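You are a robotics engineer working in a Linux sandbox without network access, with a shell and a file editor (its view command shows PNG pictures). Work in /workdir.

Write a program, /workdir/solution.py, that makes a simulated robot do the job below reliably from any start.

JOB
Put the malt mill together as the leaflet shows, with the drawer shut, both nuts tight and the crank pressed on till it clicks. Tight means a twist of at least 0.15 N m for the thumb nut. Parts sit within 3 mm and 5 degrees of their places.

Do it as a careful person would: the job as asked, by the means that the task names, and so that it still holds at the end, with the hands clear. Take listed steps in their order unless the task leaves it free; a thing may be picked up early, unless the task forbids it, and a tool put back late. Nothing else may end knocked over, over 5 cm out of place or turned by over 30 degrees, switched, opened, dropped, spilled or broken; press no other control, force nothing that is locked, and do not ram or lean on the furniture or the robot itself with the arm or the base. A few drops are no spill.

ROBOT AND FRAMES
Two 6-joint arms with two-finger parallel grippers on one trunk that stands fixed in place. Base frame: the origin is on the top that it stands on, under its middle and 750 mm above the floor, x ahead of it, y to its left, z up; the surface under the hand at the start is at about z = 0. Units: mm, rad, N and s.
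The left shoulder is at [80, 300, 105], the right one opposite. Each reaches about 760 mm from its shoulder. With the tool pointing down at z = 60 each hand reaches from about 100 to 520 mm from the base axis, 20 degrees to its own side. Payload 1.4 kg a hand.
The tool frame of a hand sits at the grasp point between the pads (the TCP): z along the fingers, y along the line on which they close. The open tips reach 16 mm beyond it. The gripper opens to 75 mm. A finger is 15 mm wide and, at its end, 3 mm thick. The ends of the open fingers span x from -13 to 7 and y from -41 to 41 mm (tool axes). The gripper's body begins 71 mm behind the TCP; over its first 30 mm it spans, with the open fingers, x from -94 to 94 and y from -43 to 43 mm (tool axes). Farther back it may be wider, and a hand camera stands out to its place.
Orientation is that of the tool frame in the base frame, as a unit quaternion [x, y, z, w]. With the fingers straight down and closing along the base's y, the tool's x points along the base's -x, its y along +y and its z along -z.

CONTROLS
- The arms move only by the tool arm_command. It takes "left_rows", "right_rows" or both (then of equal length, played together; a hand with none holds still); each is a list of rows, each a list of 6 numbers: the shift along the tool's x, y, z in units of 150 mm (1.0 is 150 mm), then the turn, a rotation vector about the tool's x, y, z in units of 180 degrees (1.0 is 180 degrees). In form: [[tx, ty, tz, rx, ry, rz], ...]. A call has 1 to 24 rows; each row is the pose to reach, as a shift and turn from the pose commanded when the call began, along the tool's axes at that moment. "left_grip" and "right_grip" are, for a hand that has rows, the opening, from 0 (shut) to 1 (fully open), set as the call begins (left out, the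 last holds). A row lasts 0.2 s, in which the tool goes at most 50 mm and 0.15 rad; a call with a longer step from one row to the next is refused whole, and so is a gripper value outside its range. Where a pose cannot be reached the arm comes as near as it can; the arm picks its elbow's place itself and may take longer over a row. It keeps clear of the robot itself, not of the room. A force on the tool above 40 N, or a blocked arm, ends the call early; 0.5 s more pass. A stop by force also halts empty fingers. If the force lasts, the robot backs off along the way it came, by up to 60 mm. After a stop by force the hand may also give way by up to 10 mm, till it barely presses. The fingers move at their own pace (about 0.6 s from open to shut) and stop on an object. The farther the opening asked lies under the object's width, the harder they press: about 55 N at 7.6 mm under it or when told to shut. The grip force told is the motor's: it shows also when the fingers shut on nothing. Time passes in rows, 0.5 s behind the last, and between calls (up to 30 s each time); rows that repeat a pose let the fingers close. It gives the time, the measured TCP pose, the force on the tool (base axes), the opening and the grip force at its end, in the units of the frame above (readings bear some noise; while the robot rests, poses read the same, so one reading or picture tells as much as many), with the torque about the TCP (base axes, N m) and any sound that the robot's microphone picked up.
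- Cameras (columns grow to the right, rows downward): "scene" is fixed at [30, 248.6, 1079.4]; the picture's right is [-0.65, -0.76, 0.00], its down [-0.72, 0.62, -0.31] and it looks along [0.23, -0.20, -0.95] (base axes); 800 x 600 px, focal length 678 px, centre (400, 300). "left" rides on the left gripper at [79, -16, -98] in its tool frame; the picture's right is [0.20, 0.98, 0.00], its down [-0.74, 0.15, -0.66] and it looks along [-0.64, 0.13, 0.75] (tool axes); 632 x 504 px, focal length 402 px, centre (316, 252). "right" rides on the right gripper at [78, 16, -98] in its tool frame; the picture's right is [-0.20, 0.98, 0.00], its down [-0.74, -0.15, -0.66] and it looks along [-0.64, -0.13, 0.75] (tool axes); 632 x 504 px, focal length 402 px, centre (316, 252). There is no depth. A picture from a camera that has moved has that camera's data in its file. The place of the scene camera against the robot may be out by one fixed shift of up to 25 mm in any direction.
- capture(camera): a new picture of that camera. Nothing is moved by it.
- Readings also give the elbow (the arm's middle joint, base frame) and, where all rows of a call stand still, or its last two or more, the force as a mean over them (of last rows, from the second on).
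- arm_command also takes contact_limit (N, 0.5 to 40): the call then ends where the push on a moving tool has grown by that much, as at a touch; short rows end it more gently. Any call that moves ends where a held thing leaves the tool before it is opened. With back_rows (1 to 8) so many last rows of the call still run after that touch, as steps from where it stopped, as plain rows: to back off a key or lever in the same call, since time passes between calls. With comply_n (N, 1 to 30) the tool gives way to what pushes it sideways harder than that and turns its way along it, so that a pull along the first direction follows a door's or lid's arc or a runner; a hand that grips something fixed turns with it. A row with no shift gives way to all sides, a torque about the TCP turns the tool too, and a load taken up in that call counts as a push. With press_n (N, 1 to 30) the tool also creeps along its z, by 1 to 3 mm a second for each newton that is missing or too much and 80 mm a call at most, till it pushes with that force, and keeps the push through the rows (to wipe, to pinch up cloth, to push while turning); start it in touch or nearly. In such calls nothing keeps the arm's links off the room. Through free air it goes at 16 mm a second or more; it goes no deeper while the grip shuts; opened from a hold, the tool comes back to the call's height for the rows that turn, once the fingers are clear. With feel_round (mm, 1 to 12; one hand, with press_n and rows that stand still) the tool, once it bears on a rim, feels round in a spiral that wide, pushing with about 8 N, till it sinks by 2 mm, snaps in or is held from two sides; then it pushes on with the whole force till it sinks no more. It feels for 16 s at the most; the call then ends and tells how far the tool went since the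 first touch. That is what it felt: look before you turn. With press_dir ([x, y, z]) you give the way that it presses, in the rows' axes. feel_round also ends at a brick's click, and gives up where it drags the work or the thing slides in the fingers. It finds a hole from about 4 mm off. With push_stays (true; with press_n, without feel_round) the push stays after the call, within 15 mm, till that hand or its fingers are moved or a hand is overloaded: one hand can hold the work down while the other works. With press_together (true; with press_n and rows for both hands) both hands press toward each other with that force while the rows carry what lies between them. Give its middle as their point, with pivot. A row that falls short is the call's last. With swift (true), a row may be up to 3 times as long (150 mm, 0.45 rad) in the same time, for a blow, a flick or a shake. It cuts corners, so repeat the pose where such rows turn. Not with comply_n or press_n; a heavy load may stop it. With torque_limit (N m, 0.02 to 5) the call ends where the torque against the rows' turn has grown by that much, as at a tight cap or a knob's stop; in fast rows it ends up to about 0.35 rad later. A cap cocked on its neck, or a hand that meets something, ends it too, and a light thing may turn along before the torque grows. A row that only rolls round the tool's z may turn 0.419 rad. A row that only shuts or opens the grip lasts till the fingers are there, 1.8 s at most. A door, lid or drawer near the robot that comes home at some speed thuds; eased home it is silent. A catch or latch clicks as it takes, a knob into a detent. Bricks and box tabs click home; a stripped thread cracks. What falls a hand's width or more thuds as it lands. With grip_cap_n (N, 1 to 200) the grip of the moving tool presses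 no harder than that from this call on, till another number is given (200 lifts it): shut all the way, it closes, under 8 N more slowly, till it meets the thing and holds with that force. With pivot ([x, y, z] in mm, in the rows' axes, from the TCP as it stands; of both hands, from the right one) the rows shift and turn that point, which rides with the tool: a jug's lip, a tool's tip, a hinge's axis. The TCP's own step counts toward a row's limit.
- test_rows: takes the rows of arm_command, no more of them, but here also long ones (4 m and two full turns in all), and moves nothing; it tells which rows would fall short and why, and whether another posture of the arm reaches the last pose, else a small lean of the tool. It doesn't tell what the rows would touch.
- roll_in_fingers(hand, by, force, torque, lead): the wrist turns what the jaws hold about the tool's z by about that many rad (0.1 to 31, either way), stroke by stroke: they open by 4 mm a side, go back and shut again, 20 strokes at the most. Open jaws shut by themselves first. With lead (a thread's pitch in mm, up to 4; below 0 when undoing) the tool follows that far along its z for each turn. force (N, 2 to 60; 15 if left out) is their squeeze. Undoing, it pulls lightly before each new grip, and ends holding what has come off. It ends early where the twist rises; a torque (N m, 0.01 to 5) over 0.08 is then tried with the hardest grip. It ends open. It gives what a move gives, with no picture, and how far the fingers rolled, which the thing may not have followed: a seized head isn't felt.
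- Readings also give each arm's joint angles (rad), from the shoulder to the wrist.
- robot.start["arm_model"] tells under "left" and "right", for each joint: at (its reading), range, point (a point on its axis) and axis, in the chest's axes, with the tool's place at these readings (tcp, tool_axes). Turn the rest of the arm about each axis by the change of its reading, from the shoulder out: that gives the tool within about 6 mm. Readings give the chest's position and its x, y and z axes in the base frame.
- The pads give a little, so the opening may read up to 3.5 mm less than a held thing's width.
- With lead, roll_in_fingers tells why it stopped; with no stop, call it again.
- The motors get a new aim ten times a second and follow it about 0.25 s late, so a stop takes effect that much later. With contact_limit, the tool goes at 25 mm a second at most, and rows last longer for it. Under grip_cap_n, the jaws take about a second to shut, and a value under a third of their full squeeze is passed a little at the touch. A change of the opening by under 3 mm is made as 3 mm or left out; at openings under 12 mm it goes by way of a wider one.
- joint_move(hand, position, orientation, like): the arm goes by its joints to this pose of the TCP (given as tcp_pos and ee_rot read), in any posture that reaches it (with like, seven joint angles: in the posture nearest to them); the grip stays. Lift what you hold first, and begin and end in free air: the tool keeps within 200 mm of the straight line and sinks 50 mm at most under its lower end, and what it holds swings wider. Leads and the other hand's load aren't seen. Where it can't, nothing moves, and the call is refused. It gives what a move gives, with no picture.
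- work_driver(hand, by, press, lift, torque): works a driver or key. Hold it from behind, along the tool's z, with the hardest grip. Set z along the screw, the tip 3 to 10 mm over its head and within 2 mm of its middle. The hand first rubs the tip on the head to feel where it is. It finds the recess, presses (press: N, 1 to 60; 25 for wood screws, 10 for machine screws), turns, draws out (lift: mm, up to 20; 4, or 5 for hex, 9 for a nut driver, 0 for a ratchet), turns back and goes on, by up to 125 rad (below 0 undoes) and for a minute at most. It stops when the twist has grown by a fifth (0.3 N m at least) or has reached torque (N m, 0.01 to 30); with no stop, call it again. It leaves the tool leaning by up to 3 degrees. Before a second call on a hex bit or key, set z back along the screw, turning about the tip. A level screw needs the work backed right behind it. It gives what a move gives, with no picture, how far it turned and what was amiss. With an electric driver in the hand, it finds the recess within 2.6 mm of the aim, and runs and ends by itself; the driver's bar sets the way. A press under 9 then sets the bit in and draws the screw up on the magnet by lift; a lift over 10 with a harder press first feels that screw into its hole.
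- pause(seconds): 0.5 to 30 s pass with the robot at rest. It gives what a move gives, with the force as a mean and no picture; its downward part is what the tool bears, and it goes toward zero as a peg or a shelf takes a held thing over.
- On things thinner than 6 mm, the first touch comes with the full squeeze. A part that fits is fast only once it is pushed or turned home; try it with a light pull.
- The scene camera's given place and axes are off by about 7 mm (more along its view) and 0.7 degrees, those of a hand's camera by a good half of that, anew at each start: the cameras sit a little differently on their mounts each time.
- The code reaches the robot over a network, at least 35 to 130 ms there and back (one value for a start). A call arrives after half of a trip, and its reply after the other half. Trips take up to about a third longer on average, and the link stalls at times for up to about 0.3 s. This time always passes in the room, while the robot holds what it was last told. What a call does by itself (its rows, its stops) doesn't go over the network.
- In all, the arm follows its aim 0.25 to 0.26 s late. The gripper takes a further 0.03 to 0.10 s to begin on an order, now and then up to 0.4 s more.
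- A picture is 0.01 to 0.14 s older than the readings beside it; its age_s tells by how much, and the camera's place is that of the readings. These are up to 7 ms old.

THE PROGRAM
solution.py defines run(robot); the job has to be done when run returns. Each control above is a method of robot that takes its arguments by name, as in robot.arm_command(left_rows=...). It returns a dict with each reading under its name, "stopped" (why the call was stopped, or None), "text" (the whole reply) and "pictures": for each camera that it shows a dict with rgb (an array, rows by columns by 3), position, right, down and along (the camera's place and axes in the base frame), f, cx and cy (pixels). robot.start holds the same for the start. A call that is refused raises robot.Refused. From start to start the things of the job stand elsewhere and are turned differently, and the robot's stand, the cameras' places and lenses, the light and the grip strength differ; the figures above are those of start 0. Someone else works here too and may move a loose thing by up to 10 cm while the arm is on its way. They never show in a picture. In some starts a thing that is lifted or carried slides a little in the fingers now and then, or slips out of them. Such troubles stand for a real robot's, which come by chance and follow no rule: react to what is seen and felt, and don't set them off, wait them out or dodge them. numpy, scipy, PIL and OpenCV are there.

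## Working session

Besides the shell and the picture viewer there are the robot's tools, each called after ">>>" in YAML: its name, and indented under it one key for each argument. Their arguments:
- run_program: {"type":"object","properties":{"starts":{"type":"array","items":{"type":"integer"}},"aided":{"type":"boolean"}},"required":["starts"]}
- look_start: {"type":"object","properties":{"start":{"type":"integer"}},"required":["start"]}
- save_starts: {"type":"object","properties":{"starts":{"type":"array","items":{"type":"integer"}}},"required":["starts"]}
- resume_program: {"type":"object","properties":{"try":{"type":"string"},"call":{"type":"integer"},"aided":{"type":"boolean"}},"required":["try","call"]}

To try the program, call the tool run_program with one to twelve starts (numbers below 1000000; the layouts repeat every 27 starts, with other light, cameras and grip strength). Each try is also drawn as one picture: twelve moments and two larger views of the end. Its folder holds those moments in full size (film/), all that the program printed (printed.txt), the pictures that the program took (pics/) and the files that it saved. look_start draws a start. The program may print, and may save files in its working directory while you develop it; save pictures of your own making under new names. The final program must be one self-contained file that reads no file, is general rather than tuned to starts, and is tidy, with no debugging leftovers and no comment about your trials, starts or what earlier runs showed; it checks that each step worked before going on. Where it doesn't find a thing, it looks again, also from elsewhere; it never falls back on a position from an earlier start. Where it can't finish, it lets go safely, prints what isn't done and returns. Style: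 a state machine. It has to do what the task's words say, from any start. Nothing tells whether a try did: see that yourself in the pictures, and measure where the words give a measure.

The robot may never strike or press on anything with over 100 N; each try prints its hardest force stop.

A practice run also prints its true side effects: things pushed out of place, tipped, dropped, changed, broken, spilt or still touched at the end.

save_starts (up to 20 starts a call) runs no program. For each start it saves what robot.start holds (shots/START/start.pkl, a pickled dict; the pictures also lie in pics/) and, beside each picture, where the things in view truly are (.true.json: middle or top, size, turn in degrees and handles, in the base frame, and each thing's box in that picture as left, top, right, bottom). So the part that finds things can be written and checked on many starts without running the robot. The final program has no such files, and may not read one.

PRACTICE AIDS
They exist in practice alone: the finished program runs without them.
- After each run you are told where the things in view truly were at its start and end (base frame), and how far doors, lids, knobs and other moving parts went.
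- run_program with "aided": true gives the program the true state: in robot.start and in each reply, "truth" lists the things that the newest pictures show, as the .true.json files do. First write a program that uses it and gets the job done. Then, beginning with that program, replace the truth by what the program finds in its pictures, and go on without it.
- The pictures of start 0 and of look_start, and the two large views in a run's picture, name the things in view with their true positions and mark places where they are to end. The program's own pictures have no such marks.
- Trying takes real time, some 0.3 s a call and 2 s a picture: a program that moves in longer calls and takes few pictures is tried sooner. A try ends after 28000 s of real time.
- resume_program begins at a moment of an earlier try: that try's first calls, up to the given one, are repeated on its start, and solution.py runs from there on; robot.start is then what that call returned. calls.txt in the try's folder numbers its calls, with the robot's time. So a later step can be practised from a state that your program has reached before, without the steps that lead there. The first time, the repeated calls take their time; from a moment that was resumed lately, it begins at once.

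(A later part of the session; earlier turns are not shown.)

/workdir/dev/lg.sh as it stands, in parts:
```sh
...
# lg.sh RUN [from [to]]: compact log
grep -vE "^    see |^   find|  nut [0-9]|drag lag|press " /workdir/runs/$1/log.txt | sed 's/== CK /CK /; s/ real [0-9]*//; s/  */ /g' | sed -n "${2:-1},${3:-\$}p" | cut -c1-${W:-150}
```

```bash
cd /workdir; awk '/fetch nut/{on=1} on' runs/049_start28/log.txt | sed 's/ real [0-9]*//; s/  */ /g' | cut -c1-140 | head -90
```

```text
 fetch nut 2 1.7 right [ 0. 5.5 11.9] lean 29 8.0
 see 339 r nut 2 q 0.65 a 70 slack 3.7 [-0.5 2.1 -2.5 -0.4 0.3 0. ] 
 see 353 l nut 2 q 0.38 a 50 slack 1.9 [-1.2 -1.4 -1.1 -0.1 -0.3 -0. ] 
== CK feed a thumb nut call 359 t 561
 left 0.3 off [-0. 0.1 0. ] 0.1 lag [ 0.2 0.2 -0.6] F [ 0. -0. 2.]
 see 368 l nut 2 q 0.11 a 53 slack 2.3 [-0.2 -0.4 0. 0.1 -0.3 0. ] BAD
== CK fasten a thumb nut call 369 t 574
 stroke left 110.0 15
 see 373 l nut 2 q 0.05 a 74 slack 2.3 [ 0.5 0.9 -0.3 -0.7 -0.2 0. ] BAD
 see 375 l nut 2 q 0.03 a 80 slack 2.3 [-0.5 -0.2 0.4 0. -0.3 -0. ] BAD
 nut 0 [1.3 2.4 8.7] [128.0, 16.0] [ 0. -1. 0.]
a thumb nut: the fingers missed the nut
 see 379 l nut 2 q 0.12 a 77 slack 2.3 [ 0.8 0.8 -0.6 -0.1 0.9 -0. ] BAD
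 see 380 r frame q 0.00 a 0 slack 3.4 [ 0. -0. 0. 0. 0. 0.] BAD
 see 380 r nut 2 q 0.00 a 0 slack 3.8 [ 0. -0. 0. 0. 0. 0.] BAD
 see 383 l nut 2 q 0.02 a 57 slack 2.3 [-0. 0.3 -0. -0.3 0. 0. ] BAD
 see 387 r nut 2 q 0.05 a 57 slack 2.3 [ 0.5 0.1 0.1 0.2 -0.2 0. ] BAD
 see 390 l nut 2 q -0.01 a 63 slack 2.3 [-0.7 -0.6 -0.1 -0.5 -0.4 -0. ] BAD
 see 393 r frame q 0.63 a 179 slack 2.2 [ 0.7 -1.7 -2.5 -0.4 -0.2 -0.4] 
 see 393 r nut 2 q 0.15 a 60 slack 2.3 [-1.3 0.1 -0.6 0.1 -0.1 0. ] BAD
 see 411 l hopper board q 0.67 a 144 slack 1.9 [ 3. 1.7 -0. 0.1 -0. -0.4] 
 see 411 l roller board q 0.40 a 137 slack 1.9 [ 0.4 0.1 0.2 0.1 -0.1 0. ] 
 see 411 r roller board q 0.27 a 78 slack 1.6 [ 0.3 -0.6 0.2 -0. -0. -0.1] BAD
 find nut 2 [0.27, 0.27, 0.25] [218. -68. 10.] [ 1. 0.1 -0.2] 42
 see 434 r frame q 0.53 a 74 slack 2.2 [-2.5 0.7 1.1 0.1 0.3 -0. ] 
 see 434 r roller board q 0.37 a 156 slack 1.6 [ 0.4 -0.3 0.7 0. -0.2 0.1] 
 find nut 2 [0.19, 0.19, 0.18] [134. -32. 10.] [0.1 0. 1. ] 122
 see 473 r roller board q 0.35 a 176 slack 2.8 [ 0.4 1.6 0.9 0.3 -0.1 -0.3] 
 find nut 2 [0.34, 0.31, 0.3] [258. -82. 9.] [ 1. -0. -0.2] 138
 check 5 0 [ -66.3 -117.6 -143.4 -2.1 -99.3 1.1]
a thumb nut: it sits 197 mm and 87 degrees off
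== CK fetch a thumb nut call 474 t 831
 fetch nut 1 2.0 right [-5.3 1.4 11.9] lean 31 8.0
 see 478 r roller board q 0.33 a 264 slack 2.1 [-0. 0.4 1.5 0.5 -0.1 -0.1] 
 see 491 l nut 1 q 0.40 a 43 slack 1.8 [ 1. -1.4 -0.9 0.1 -0.1 -0. ] 
== CK feed a thumb nut call 498 t 869
 left -0.3 off [0.4 0.4 0. ] 0.0 lag [-0.8 -0.5 0.3] F [2. 1. 3.]
== CK fasten a thumb nut call 507 t 881
 stroke left 110.0 15
 nut 0 [-0.3 0.1 6.5] [128.0, 160.0] [-0. 0. 1.]
 nut 4 [-0.3 0.1 5.3] [128.0, 158.0] [-1. 2. -2.]
 nut 8 [-0.3 0.1 4.2] [128.0, 157.0] [ 0. -0. -0.]
 nut 12 [-0.4 0.1 3. ] [128.0, 156.0] [ 1. -0. 1.]
 nut 16 [-0.4 0.1 1.8] [128.0, 155.0] [ 0. -1. 1.]
 nut 20 [-0.4 0.1 0.6] [128.0, 154.0] [-1. 3. -2.]
 ! 602 stopped in row 3 (left hand): the torque grew by the amount asked; the commanded pose is now the measured one {}
 ! 606 stopped in row 6 (left hand): the torque grew by the amount asked; the commanded pose is now the measured one {}
 see 610 r frame q 0.00 a 0 slack 3.2 [-0. 0. 0. 0. 0. 0.] BAD
 see 610 r nut 1 q 0.00 a 0 slack 3.1 [0. 0. 0. 0. 0. 0.] BAD
 check 1 1 [ 0.2 0.4 0.6 -1.8 0.4 -4.8]
== CK fetch a thumb nut call 611 t 1116
 see 615 r nut 2 q 0.34 a 20 slack 3.8 [ 0.1 -0.9 0.6 0.5 1.7 0. ] BAD
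 see 619 l nut 2 q 0.66 a 21 slack 21.6 [ 10.5 -13.8 -3.6 24.4 7.8 -3.9] 
a thumb nut: the nut 2 is not where it was
== CK fetch a thumb nut call 620 t 1141
a thumb nut: the nut 2 is not where it was
 see 637 l roller board q 0.38 a 172 slack 1.7 [ 0.2 -0.4 -0.5 -0.1 0. 0. ] 
 see 637 r roller board q 0.36 a 105 slack 1.5 [ 0.1 0.2 0.1 0. -0.1 0. ] 
 find nut 2 [0.28, 0.28, 0.25] [129. -33. 18.] [ 1. 0.2 -0. ] 87
 find nut 2 [0.29, 0.24, 0.21] [150. -42. 19.] [ 1. 0.2 -0.1] 94
 see 693 l hopper board q 0.05 a 76 slack 2.3 [-0.4 0.9 -0.2 0.1 0.1 -0.1] BAD
 see 693 l hopper board q 0.22 a 99 slack 2.9 [ 0.9 -0.4 -0.8 -0.1 0.2 -0.1] BAD
 see 693 l hopper board q 0.19 a 137 slack 2.5 [ 0.2 -0.4 -0.2 -0. -0.1 -0.2] BAD
 see 693 l hopper board q 0.26 a 140 slack 2.3 [-0.9 -0. -0.5 -0.1 -0.3 0.3] BAD
 see 693 r roller board q 0.39 a 230 slack 2.6 [ 0.9 0.1 -0.6 -0.1 -0.1 -0.1] 
 see 693 r roller board q 0.38 a 182 slack 2.5 [-1. 0.7 0.9 0.3 0. 0.2] 
 find nut 2 [0.28, 0.27, 0.24] [171. -50. 13.] [ 1. 0.1 -0.2] 100
== CK fetch a thumb nut call 694 t 1317
 see 696 r nut 2 q 0.51 a 49 slack 21.6 [ 12.5 -19.2 5.3 4.5 -28.3 -0.1] 
a thumb nut: the nut 2 is not where it was
== CK fetch a thumb nut call 697 t 1326
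a thumb nut: the nut 2 is not where it was
 see 714 r frame q 0.53 a 129 slack 2.4 [ 2.5 -0.2 -1. -0.1 -0.2 -0.2] 
 find nut 2 [0.35, 0.34, 0.33] [175. -50. 10.] [ 1. -0.1 -0.2] 54
 see 736 l frame q 0.56 a 156 slack 2.3 [-2.2 -2.3 0.7 -0.1 0.3 -0.1] 
 see 736 l roller board q 0.31 a 75 slack 1.6 [ 0.2 -0.8 -0.4 -0.1 0. -0.1] BAD
 find nut 2 [0.34, 0.33, 0.3] [ 230. -280. 15.] [1. 0.1 0.1] 165
== CK fetch a thumb nut call 737 t 1434
 see 739 r nut 2 q 0.50 a 58 slack 3.7 [-1.7 0.4 0.2 -4.7 -7. -0. ] 
a thumb nut: the nut 2 is not where it was
== CK fetch a thumb nut call 740 t 1441
a thumb nut: the nut 2 is not where it was
 find nut 2 [0.41, 0.39, 0.24] [ 233. -346. 17.] [1. 0. 0.1] 112
== CK fetch a thumb nut call 749 t 1465
 see 751 r nut 2 q 0.42 a 44 slack 3.7 [-1.3 -0.2 0.7 -0.6 0. -0. ] BAD
a thumb nut: the nut 2 is not where it was
== CK fetch a thumb nut call 756 t 1483
a thumb nut: the nut 2 is not where it was
 find nut 2 [0.4, 0.3, 0.39] [ 231. -259. 13.] [ 1. -0.2 0.1] 133
== CK fetch a thumb nut call 766 t 1512
```

```bash
cd /workdir; awk '/fetch nut/{n++} n>=2' runs/049_start40/log.txt | sed 's/ real [0-9]*//; s/  */ /g' | cut -c1-140 | head -75
```

```text
 fetch nut 2 8.4 left [ 8.7 -0. 9.1] lean 39 stopover
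 see 527 l roller board q 0.39 a 206 slack 2.7 [ 1.2 -1.2 -1. -0.1 -0.2 -0. ] 
 see 527 l nut 2 q 0.61 a 73 slack 4.0 [ 0.1 2.4 0.8 1. 2.2 -0. ] 
 see 529 l nut 2 q 0.54 a 73 slack 2.6 [ 0.6 -2.3 -1.6 -0.4 -0.2 0. ] 
 see 536 l nut 2 q 0.47 a 54 slack 2.8 [ 1.1 0.1 -0.6 2.1 -1.5 0. ] 
 regrasp inf stopover 6.2 passing inf [270. 450. 17.2] [0.3 0. 1. ]
 see 540 l hopper board q 0.73 a 63 slack 2.5 [ 3.2 -1.7 -0.5 -0.2 -0.1 -0.4] 
 left 2.5 off [ 1.2 -1.6 0. ] 1.8 lag [-1.4 1.7 -4.3] F [-6. 2. 9.]
 see 552 l nut 2 q 0.60 a 69 slack 3.0 [ 1.9 0.4 -0.2 2.1 -0.3 -0. ] 
== CK fetch a thumb nut call 553 t 929
 fetch nut 2 1.6 left [ 1.1 4.1 12.6] lean 20 8.0
 see 556 l hopper board q 0.26 a 137 slack 2.3 [-1.9 1.2 -1.2 0.2 -0. 0.4] 
== CK feed a thumb nut call 573 t 960
 left 0.3 off [ 1.3 -0.1 -0. ] 0.5 lag [-2.8 0.8 -1.2] F [ 1. -0. 6.]
 see 583 r nut 2 q 0.01 a 39 slack 2.3 [ 0. -0.1 -0.3 0.2 -0.2 -0. ] BAD
== CK fasten a thumb nut call 584 t 973
 stroke right 140.0 38
 see 588 r nut 2 q 0.11 a 71 slack 2.3 [ 0.2 0.1 -0. -0.3 0.1 0. ] BAD
 see 590 r nut 2 q -0.02 a 73 slack 2.2 [ 0.2 -0.1 -0.1 -0.2 0.1 0. ] BAD
 nut 0 [-0.8 -0.9 8.8] [156.0, 154.0] [2. 2. 2.]
a thumb nut: the fingers missed the nut
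 see 596 r nut 2 q 0.03 a 75 slack 2.2 [-0.9 0. 0.4 -0.4 -0.7 0. ] BAD
 see 597 l frame q 0.00 a 0 slack 3.3 [-0. 0. 0. 0. 0. 0.] BAD
 see 597 l nut 2 q 0.00 a 0 slack 3.7 [0. 0. 0. 0. 0. 0.] BAD
 see 600 r nut 2 q 0.07 a 64 slack 2.3 [ 0.2 1. 0.9 -0.5 -0.1 0. ] BAD
 see 606 l nut 2 q 0.04 a 67 slack 2.2 [ 0. 0.5 -0.4 -0.2 -0.1 -0. ] BAD
 see 611 r frame q 0.59 a 162 slack 2.2 [-2.4 1.3 1.3 0.3 0.2 0.3] 
 see 611 r nut 2 q 0.09 a 54 slack 2.3 [ 0.5 0.9 1.6 -0.2 -0.2 0. ] BAD
 see 616 l nut 2 q 0.06 a 67 slack 2.2 [ 0.1 -0.1 0.1 -0.1 0.2 0. ] BAD
 ! 622 None {'heard': 'thud'}
 see 631 l roller board q 0.39 a 68 slack 1.7 [-0.5 0.1 -0.7 0. -0. 0. ] 
 see 631 r hopper board q 0.03 a 163 slack 2.1 [ 0.6 -0.1 0.1 0.3 0.3 0.2] BAD
 find nut 2 [0.06, 0.05, 0.03] [247. 16. 14.] [0. 0. 1.] 3
 see 651 l roller board q 0.39 a 67 slack 1.7 [-0.4 0.5 -0.8 -0.1 0.1 0.1] 
 see 651 l frame q 0.62 a 64 slack 2.1 [-2.5 -1.9 -0.7 -0.2 0.5 -0.1] 
 see 651 r frame q 0.53 a 93 slack 2.5 [-1. 1.5 3. 0.4 0.2 0.1] 
 find nut 2 [0.36, 0.31, 0.29] [500. -83. 7.] [ 1. -0.1 -0. ] 228
 check 5 0 [-131. 221.7 -145.7 -3.1 -90.9 2.8]
a thumb nut: it sits 296 mm and 82 degrees off
== CK fetch a thumb nut call 652 t 1129
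 see 654 r nut 2 q 0.48 a 65 slack 3.5 [ 1.3 0.8 -3.7 -1.8 -1.1 -0. ] 
a thumb nut: the nut 2 is not where it was
== CK fetch a thumb nut call 655 t 1136
a thumb nut: the nut 2 is not where it was
 see 673 l roller board q 0.46 a 99 slack 2.6 [ 0.4 -2.5 -0.3 -0.2 -0.1 -0.3] 
 find nut 2 [0.39, 0.38, 0.37] [499. -83. 9.] [1. 0.1 0. ] 290
 find nut 2 [0.38, 0.36, 0.35] [499. -83. 10.] [1. 0.1 0. ] 354
 see 732 l hopper board q 0.55 a 153 slack 2.5 [ 2.8 -0.6 -1.3 -0.1 -0.3 -0.4] 
 see 732 l hopper board q 0.52 a 144 slack 2.3 [-3.5 -0.2 -1.3 -0.2 0.5 0. ] 
 see 732 l hopper board q 0.61 a 266 slack 2.3 [-2.2 -1.1 -0.5 -0.6 -0.5 0.2] 
 see 732 l hopper board q 0.30 a 251 slack 2.5 [-0.3 -0. -1.9 -0.6 0.4 0.1] 
 see 732 l frame q 0.44 a 187 slack 2.1 [-2.7 1.6 -3. 0.3 0.7 0.2] 
 see 732 r roller board q 0.38 a 84 slack 1.5 [-0.3 0.2 -0. 0. 0. 0. ] 
 find nut 2 [0.38, 0.38, 0.35] [499. -83. 9.] [1. 0.2 0. ] 361
== CK fetch a thumb nut call 733 t 1326
 see 736 r nut 2 q 0.51 a 56 slack 3.9 [0.2 2.3 0.3 0.7 1.4 0. ] 
a thumb nut: the nut 2 is not where it was
== CK fetch a thumb nut call 737 t 1336
a thumb nut: the nut 2 is not where it was
 find nut 2 [0.37, 0.37, 0.37] [500. -83. 9.] [1. 0. 0.] 257
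 find nut 2 [0.36, 0.35, 0.35] [500. -83. 10.] [1. 0.2 0. ] 347
 see 816 l hopper board q 0.29 a 195 slack 2.4 [-0.4 0.5 -1.3 -0.1 0.1 0.5] 
 see 816 r roller board q 0.35 a 143 slack 1.5 [ 0.8 -0.6 0.3 0.1 -0.1 -0.1] 
 find nut 2 [0.3, 0.27, 0.25] [ 312. -593. 14.] [ 0.8 -0.3 -0.5] 99
== CK fetch a thumb nut call 817 t 1525
 fetch nut 2 11.5 right [10.6 -2.8 2.4] lean 30 stopover
 see 821 r nut 2 q 0.10 a 67 slack 4.0 [-0.3 0.5 0.9 -2.1 -4.3 -0.2] BAD
 see 825 r nut 2 q 0.43 a 66 slack 4.0 [ 0.7 -0.3 1.1 -0.1 -1.7 -0. ] BAD
 see 828 r nut 2 q 0.18 a 45 slack 4.0 [-0.1 0.5 -1.6 2.2 5.5 -0.1] BAD
a thumb nut: the nut 2 is not where it was
 find nut 2 [0.32, 0.29, 0.27] [ 249. -594. 15.] [0.9 0.1 0.4] 139
 find nut 2 [0.33, 0.33, 0.32] [ 244. -594. 13.] [ 0.9 -0.1 -0.4] 235
== CK fetch a thumb nut call 845 t 1594
 fetch nut 2 10.7 right [10.9 -0. 1. ] lean 19 stopover
 see 848 r nut 2 q 0.15 a 63 slack 3.9 [-0.8 -4.2 1.3 2.7 -7. 0. ] BAD
```

```bash
cd /workdir; wc -l src/*; ls runs | tail -20
```

```text
   181 src/10_geometry.py
   255 src/20_shapes.py
   169 src/30_belief.py
   279 src/40_vision.py
   278 src/50_motion.py
   398 src/60_world.py
   253 src/70_grasps.py
    75 src/75_floor.py
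   395 src/80_skills.py
   283 src/90_job.py
     1 src/dev_0.py
    23 src/dev_a.py
    23 src/dev_b.py
    17 src/dev_c.py
    13 src/dev_d.py
    16 src/dev_h.py
   106 src/dev_hooks.py
     7 src/dev_survey.py
  2772 total
045_start2
046_start2
047_start1
047_start13
047_start18
047_start19
047_start23
047_start3
047_start5
047_start7
048_start1
048_start13
048_start19
048_start3
048_start7
049_start12
049_start28
049_start34
049_start40
049_start46
```

```bash
cd /workdir; cat src/90_job.py
```

```text
# ------------------------------------------------------------------------------------------ job

DRAWER_HOME, CRANK_HOME = pose((0, -9.7, 7.9)), pose((91.8, -SLOT_Y, AXLE_Z))
ROLLS = about(X, np.arange(-2, 3) * PI / 12)
TURNS = np.arange(-12, 12) * PI / 12


class Task:
    """One step of the leaflet: any one of the `parts` goes into the seat, by the skill `feed`, and is then made fast.

    It counts as seated `within` so many mm and degrees.
    """

    def __init__(self, label, parts, seat, feed, fasten=None, within=(2.8, 4.5)):
        self.label, self.parts, self.seat, self.feed, self.fasten, self.within = label, parts, seat, feed, fasten, within
        self.part, self.fed, self.fast, self.done, self.effort = None, False, False, False, 0

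    def misfit(self):
        """The nearest of the seat's poses, and how far the part is from it in mm and rad, leaving out turns that do not matter."""
        local, homes = inv(self.seat.base.pose) @ self.part.pose, self.seat.poses
        axes = [X] if self.part.shape is CRANK else [X, Y, Z] if self.part.shape.spin is None else [self.part.shape.spin]
        home = homes[gap(homes, local)[1].argmin()]
        return home, norm((local - home)[:3, 3]), max(norm((local - home)[:3, :3] @ axis) for axis in axes)


class Job(Worker):
    """The state machine: each state is a method that returns the next one."""
    PATIENCE = 90     # the effort spent on one task: a state counts 1, a setback 8

    def __init__(self, robot):
        super().__init__(robot)
        self.tasks = self.list_tasks()
        self.task, self.move, self.stand, self.stood_for = self.tasks[0], None, None, None
        self.misses = 0      # how often the present grasp has been tried at the seat
        self.state = self.look_round

    def list_tasks(self):
        frame, (drive, short) = self.frame, self.rollers
        return [
            Task("the drawer", [self.drawer],
                 Seat(frame, DRAWER_HOME, -122 * Y, [45, 55, 65], detours=inv(DRAWER_HOME) @ drawer_at_mouth(*DRAWER_ENTRY[0])),
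                 self.enter_drawer, self.shut_drawer, (2.4, 4.5)),
            *(Task("the " + roller.name, [roller], Seat(frame, pose((0, y, AXLE_Z)) @ turns[:, None] @ ROLLS, 46 * Z, [0, 6, 11, 15, 18, 21]),
                   self.insert, within=(6, 8))      # a roller that is not home hangs far higher
              for roller, y, turns in ((drive, -SLOT_Y, HALF_TURN[:1]), (short, SLOT_Y, HALF_TURN))),
            *(Task("a bearing cap", self.caps, Seat(frame, pose((x, 0, CHEEK_TOP)) @ HALF_TURN, 26 * Z, [0, 3, 6, 9]), self.insert)
              for x in (-STUD_X, STUD_X)),
            *(Task("a thumb nut", self.nuts, Seat(frame, pose((x, 0, 152.2)) @ about(Z, TURNS), 19 * Z, [8], detours=about(Z, -SWEEP), lean=50 * DEG),
                   self.start_nut, self.screw, (2, 8)) for x in (-STUD_X, STUD_X)),
            Task("the crank", [self.crank], Seat(drive, pose(92.3 * X) @ about(X, TURNS), 20 * X, [3], np.abs(TURNS)), self.press_on),
            Task("the hopper", [self.hopper], Seat(frame, pose(LEDGE_Z * Z) @ HALF_TURN, 82 * Z, [0, 4]), self.insert),
            Task("the lid", [self.lid], Seat(self.hopper, pose(143 * Z) @ QUARTER_TURNS, 19 * Z, [0, 2]), self.insert)]

    def run(self):
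        while self.state:
            if TRACE: dev_state(self)
            self.task.effort += 1
            try:
                self.state = self.state()
            except Exception as setback:
                if TRACE and not isinstance(setback, Setback): __import__('traceback').print_exc(file=sys.stdout)
                print(f"{self.task.label}: {setback}")
                self.task.effort += 8
                self.state = self.choose
            if self.task.effort > self.PATIENCE and self.state in (self.choose, self.fasten) and not self.task.done:
                self.state = self.give_up

    @property
    def holder(self):
        return next((hand for hand in self.hands if hand.load), None)

    # ---- states

    def look_round(self):
        self.survey()
        return self.choose

    def choose(self):
        """Works out, from what is known, what is to be done next."""
        if not self.explored:
            return self.look_round
        task = next((task for task in self.tasks if not task.done), None)
        if not task and self.task is not self.tasks[0]:
            self.task = self.tasks[0]      # the drawer may have crept out meanwhile
            self.drawer.doubt(spread((0.3, 2, 0.3), 0.3 * DEG))
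            return self.check
        if not task:
            return self.finish
        self.task = task
        if not self.frame.known:
            self.relocate(self.frame)
        if self.holder:
            return self.carry
        if task.fed:
            return self.check
        task.parts = [part for part in task.parts if part not in self.fitted]
        for part in task.parts:
            if not part.known:
                self.relocate(part)
        if task in self.tasks[:2] and self.stood_for is not task:
            return self.stand_frame
        return self.fetch

    def stand_frame(self):
        """Slides the frame to where the drawer can be put in, and then to where the rest of the work is within reach."""
        slides = Slides(self.obstacles(self.mill), self.frame.pose)
        if self.stand is None:
            work = self.work_stand(slides)
            self.stand = slides.stands[self.drawer_stand(slides, work) if self.task is self.tasks[0] else work]
            if TRACE: print('   stand', self.stand[:2, 3], log(self.stand)[5] / DEG, 'from', self.frame.pose[:2, 3], log(self.frame.pose)[5] / DEG)
        far, turn = gap(self.frame.pose, self.stand)
        path = slides.path(slides.nearest(self.stand))
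        move, count = self.best_haul(path) if far > 12 or turn > 7 * DEG else (NO_MOVE, 0)
        if TRACE and count: print('   haul', move.hand.name, '%.1f' % move.cost, move.grasp[:3, 3], lean(self.frame.pose @ move.grasp), count, len(path))
        if count:
            self.drag(move, path[:count])
        else:
            self.stand, self.stood_for = None, self.task
        return self.choose

    def fetch(self):
        """Picks up a part, with a grasp that takes it to its seat or else to a stopover."""
        task = self.task
        for thing in (*task.parts, task.seat.base):
            if thing.shape.spin is X:
                thing.relabel(about(X, np.arctan2(-thing.pose[2, 1], thing.pose[2, 2])))
        move, part = min(((plan(self.hands, part, task.seat), part) for part in task.parts), key=lambda option: option[0].cost)
        for thing in task.parts if move.cost > 2 * REGRASP_COST else []:
            option = cheapest([plan(self.hands, thing, stopovers(self.hands, thing, self.rests(thing), task.seat)),
                               *(plan_handover(hand, thing, task.seat) for hand in self.hands)])
            if option.cost < min(move.cost, NO_WAY):
                move, part = option, thing
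        if not move.hand:
            self.miss(task.parts[task.effort % len(task.parts)])
        if TRACE: print('   fetch', part.name, '%.1f' % move.cost, move.hand.name, move.grasp[:3, 3], 'lean', lean(part.pose @ move.grasp), 'stopover' if move.cost > 6 else move.short)
        task.part, self.misses = part, 0
        seated = part.rides_on(self.frame)
        self.pick(move, part)
        self.lift(move.hand, -task.seat.length * task.seat.way_in if seated else LIFT * Z)
        return self.carry

    def carry(self):
        """Takes what is held to its seat; if that cannot be done well, passes it to the other hand or puts it down to be taken anew."""
        hand, thing, seat = self.holder, self.holder.load, self.task.seat
        self.move = plan_held(hand, seat) if self.misses < 2 else NO_MOVE
        if self.move.cost > 2 * REGRASP_COST:
            rests = stopovers(self.hands, thing, self.rests(thing), seat)
            stopover = plan_held(hand, rests)
            passing = handover(thing, [Move(0, hand, hand.pinch, inv(thing.local), None, 0)] * (self.misses < 2), seat)
            if TRACE: print('   regrasp %.1f stopover %.1f passing %.1f' % (self.move.cost, stopover.cost, passing.cost), *([stopover.home[:3, 3], stopover.home[2, :3]] if stopover.hand else []))
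            if passing.cost < min(stopover.cost, self.move.cost):
                self.misses += 1
                self.pass_over(passing)
                self.misses = 0
                return self.carry
            if stopover.cost < self.move.cost:
                self.set_down(stopover, rests)
                return self.choose
        if np.isinf(self.move.cost):
            raise Setback("no place is found to put it down")
        self.misses += 1
        self.hover(self.move, seat)
        return self.feed

    def feed(self):
        task, move, seat, part = self.task, self.move, self.task.seat, self.task.part
        try:
            task.feed(move, seat)
        except Setback:
            if move.hand.load:
                move.hand.relax()
                left = (seat.along(move.home, seat.length) - part.pose)[:3, 3] @ seat.way_in
                self.lift(move.hand, left * seat.way_in)
            raise
        task.fed, task.fast = True, not task.fasten
        self.release(move.hand, self.frame, spread(0.7, DEG))
        if task.fasten:
            self.look(move.hand.other, self.frame, part)
            return self.fasten
        if part is self.crank:
            part.put(CRANK_HOME, spread(1.5, np.array([10, 1.5, 1.5]) * DEG), self.frame)
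        else:
            part.put(move.home, spread(1.5, 1.5 * DEG), seat.base)
        return self.check

    def fasten(self):
        self.task.effort += 3
        self.task.fasten(self.task.part, self.task.misfit()[0])
        self.task.fast = True
        return self.check

    def check(self):
        """Measures the part on the mill, from as many places as it takes to be sure."""
        task, part, sights = self.task, self.task.part, []
        task.done, self.fitted = False, [thing for thing in self.fitted if thing is not part]
        for k, hand in enumerate(3 * sorted(self.hands, key=lambda hand: norm(hand.pose[:3, 3] - part.middle))):
            if k >= 2:
                self.park(hand.other)
            if part in (self.look(hand, self.frame, part) if k < 2 else self.observe(hand, [self.frame, part], part.middle, away_from=sights)):
                sights.append(unit(part.middle - hand.camera.pose[:3, 3]))
            home, far, turn = task.misfit()
            if k and sights and far < 0.7 * task.within[0] and turn < 0.7 * task.within[1] * DEG and np.trace(self.belief.cov(part.seen_from(self.frame)[1])[:3, :3]) < 1.5:
                break
        if not sights:
            task.fed = False
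            self.relocate(part)
        home, far, turn = task.misfit()
        if TRACE: print('   check', k, len(sights), log(inv(task.seat.base.pose @ home) @ part.pose) * np.repeat([1, 57.3], 3))
        if far < task.seat.length + 10:
            part.attach(self.frame)
        if far > task.within[0] or turn > task.within[1] * DEG or not task.fast:
            aside = norm(np.cross((task.seat.base.pose @ home - part.pose)[:3, 3], task.seat.way_in))
            task.fed = bool(task.fasten) and aside < 5 and far < 0.7 * task.seat.length and turn < 15 * DEG
            if task.fed:
                return self.fasten
            raise Setback(f"it sits {far:.0f} mm and {turn / DEG:.0f} degrees off")
        if part.shape.spin is X:
            part.put(home, spread(0.4, 0.3 * DEG), self.frame)
        task.fed = task.done = True
        self.fitted.append(part)
        return self.choose

    def give_up(self):
        """Puts down what is held and clears the hands."""
        with contextlib.suppress(Setback):
            if self.holder:
                seat = Seat(None, self.rests(self.holder.load), 25 * Z)
                move = plan_held(self.holder, seat)
                if np.isfinite(move.cost):
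                    self.set_down(move, seat)
        return self.finish

    def finish(self):
        for hand in self.hands:
            with contextlib.suppress(Setback):
                self.park(hand)
        left = [task.label for task in self.tasks if not task.done]
        print("Not done: " + ", ".join(left) + "." if left else "The mill is put together.")

    # ---- where the frame is to stand

    def work_stand(self, slides):
        """The arm beside the rollers works best with the frame's length across its reach and the crank's end ahead."""
        side = np.sign(self.rollers[0].pose[1, 3]) if self.rollers[0].known else -1
        out = slides.stands[:, :2, 3] - LINK_ENDS[0, :2] * (1, side)
        askew = np.arccos(np.clip((unit(out) * (slides.stands @ about(Z, -side * 80 * DEG))[:, :2, 0]).sum(1), -1, 1))
        return np.argmin(((norm(out) - 320) / 60) ** 2 + (askew / (15 * DEG)) ** 2 + (15 / np.maximum(slides.room, 1)) ** 2
                         + (np.maximum(190 - slides.stands[:, 0, 3], 0) / 30) ** 2 + slides.costs / 600)

    def drawer_stand(self, slides, work):
        """A stand, little off the way to the stand `work`, with room and reach for the drawer before its mouth."""
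        room = np.minimum(slides.floor.room_round(slides.stands, (-75, 85), (-205, -60)), slides.room - 5)
        costs = np.where(room > 4, (slides.costs + slides.costs_from(work)) / 150 + 8 / np.maximum(room, 4), np.inf)
        best = np.inf, None
        for _ in range(50):
            k = costs.argmin()
            if costs[k] + 3.5 > best[0] or np.isinf(costs[k]):
                break
            with self.frame.supposed(slides.stands[k]):
                cost = costs[k] + min(plan(self.hands, self.drawer, self.task.seat).cost, 12)
                with self.drawer.supposed(self.task.seat.along(DRAWER_HOME, 55)):
                    cost += plan(self.hands, self.drawer, Seat(self.frame, DRAWER_HOME, -55 * Y), POKES).cost
            best = min(best, (cost, k), key=lambda option: option[0])
            far, turn = gap(slides.stands[np.isfinite(costs)], slides.stands[k])
            costs[np.nonzero(np.isfinite(costs))[0][(far < 45) & (turn < 15 * DEG)]] = np.inf
        if best[1] is None:
            raise Setback("there is no room for it before the frame")
        return best[1]

    # ---- what some parts need beyond that

    def shut_drawer(self, drawer, home):
        self.push(drawer, home, -Y, 12)

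    def start_nut(self, move, seat):
        self.insert(move, seat, 3)
        self.twist(move.hand, self.frame.pose @ move.home, SWEEP, 0.8)


def run(robot):
    Job(robot).run()
```

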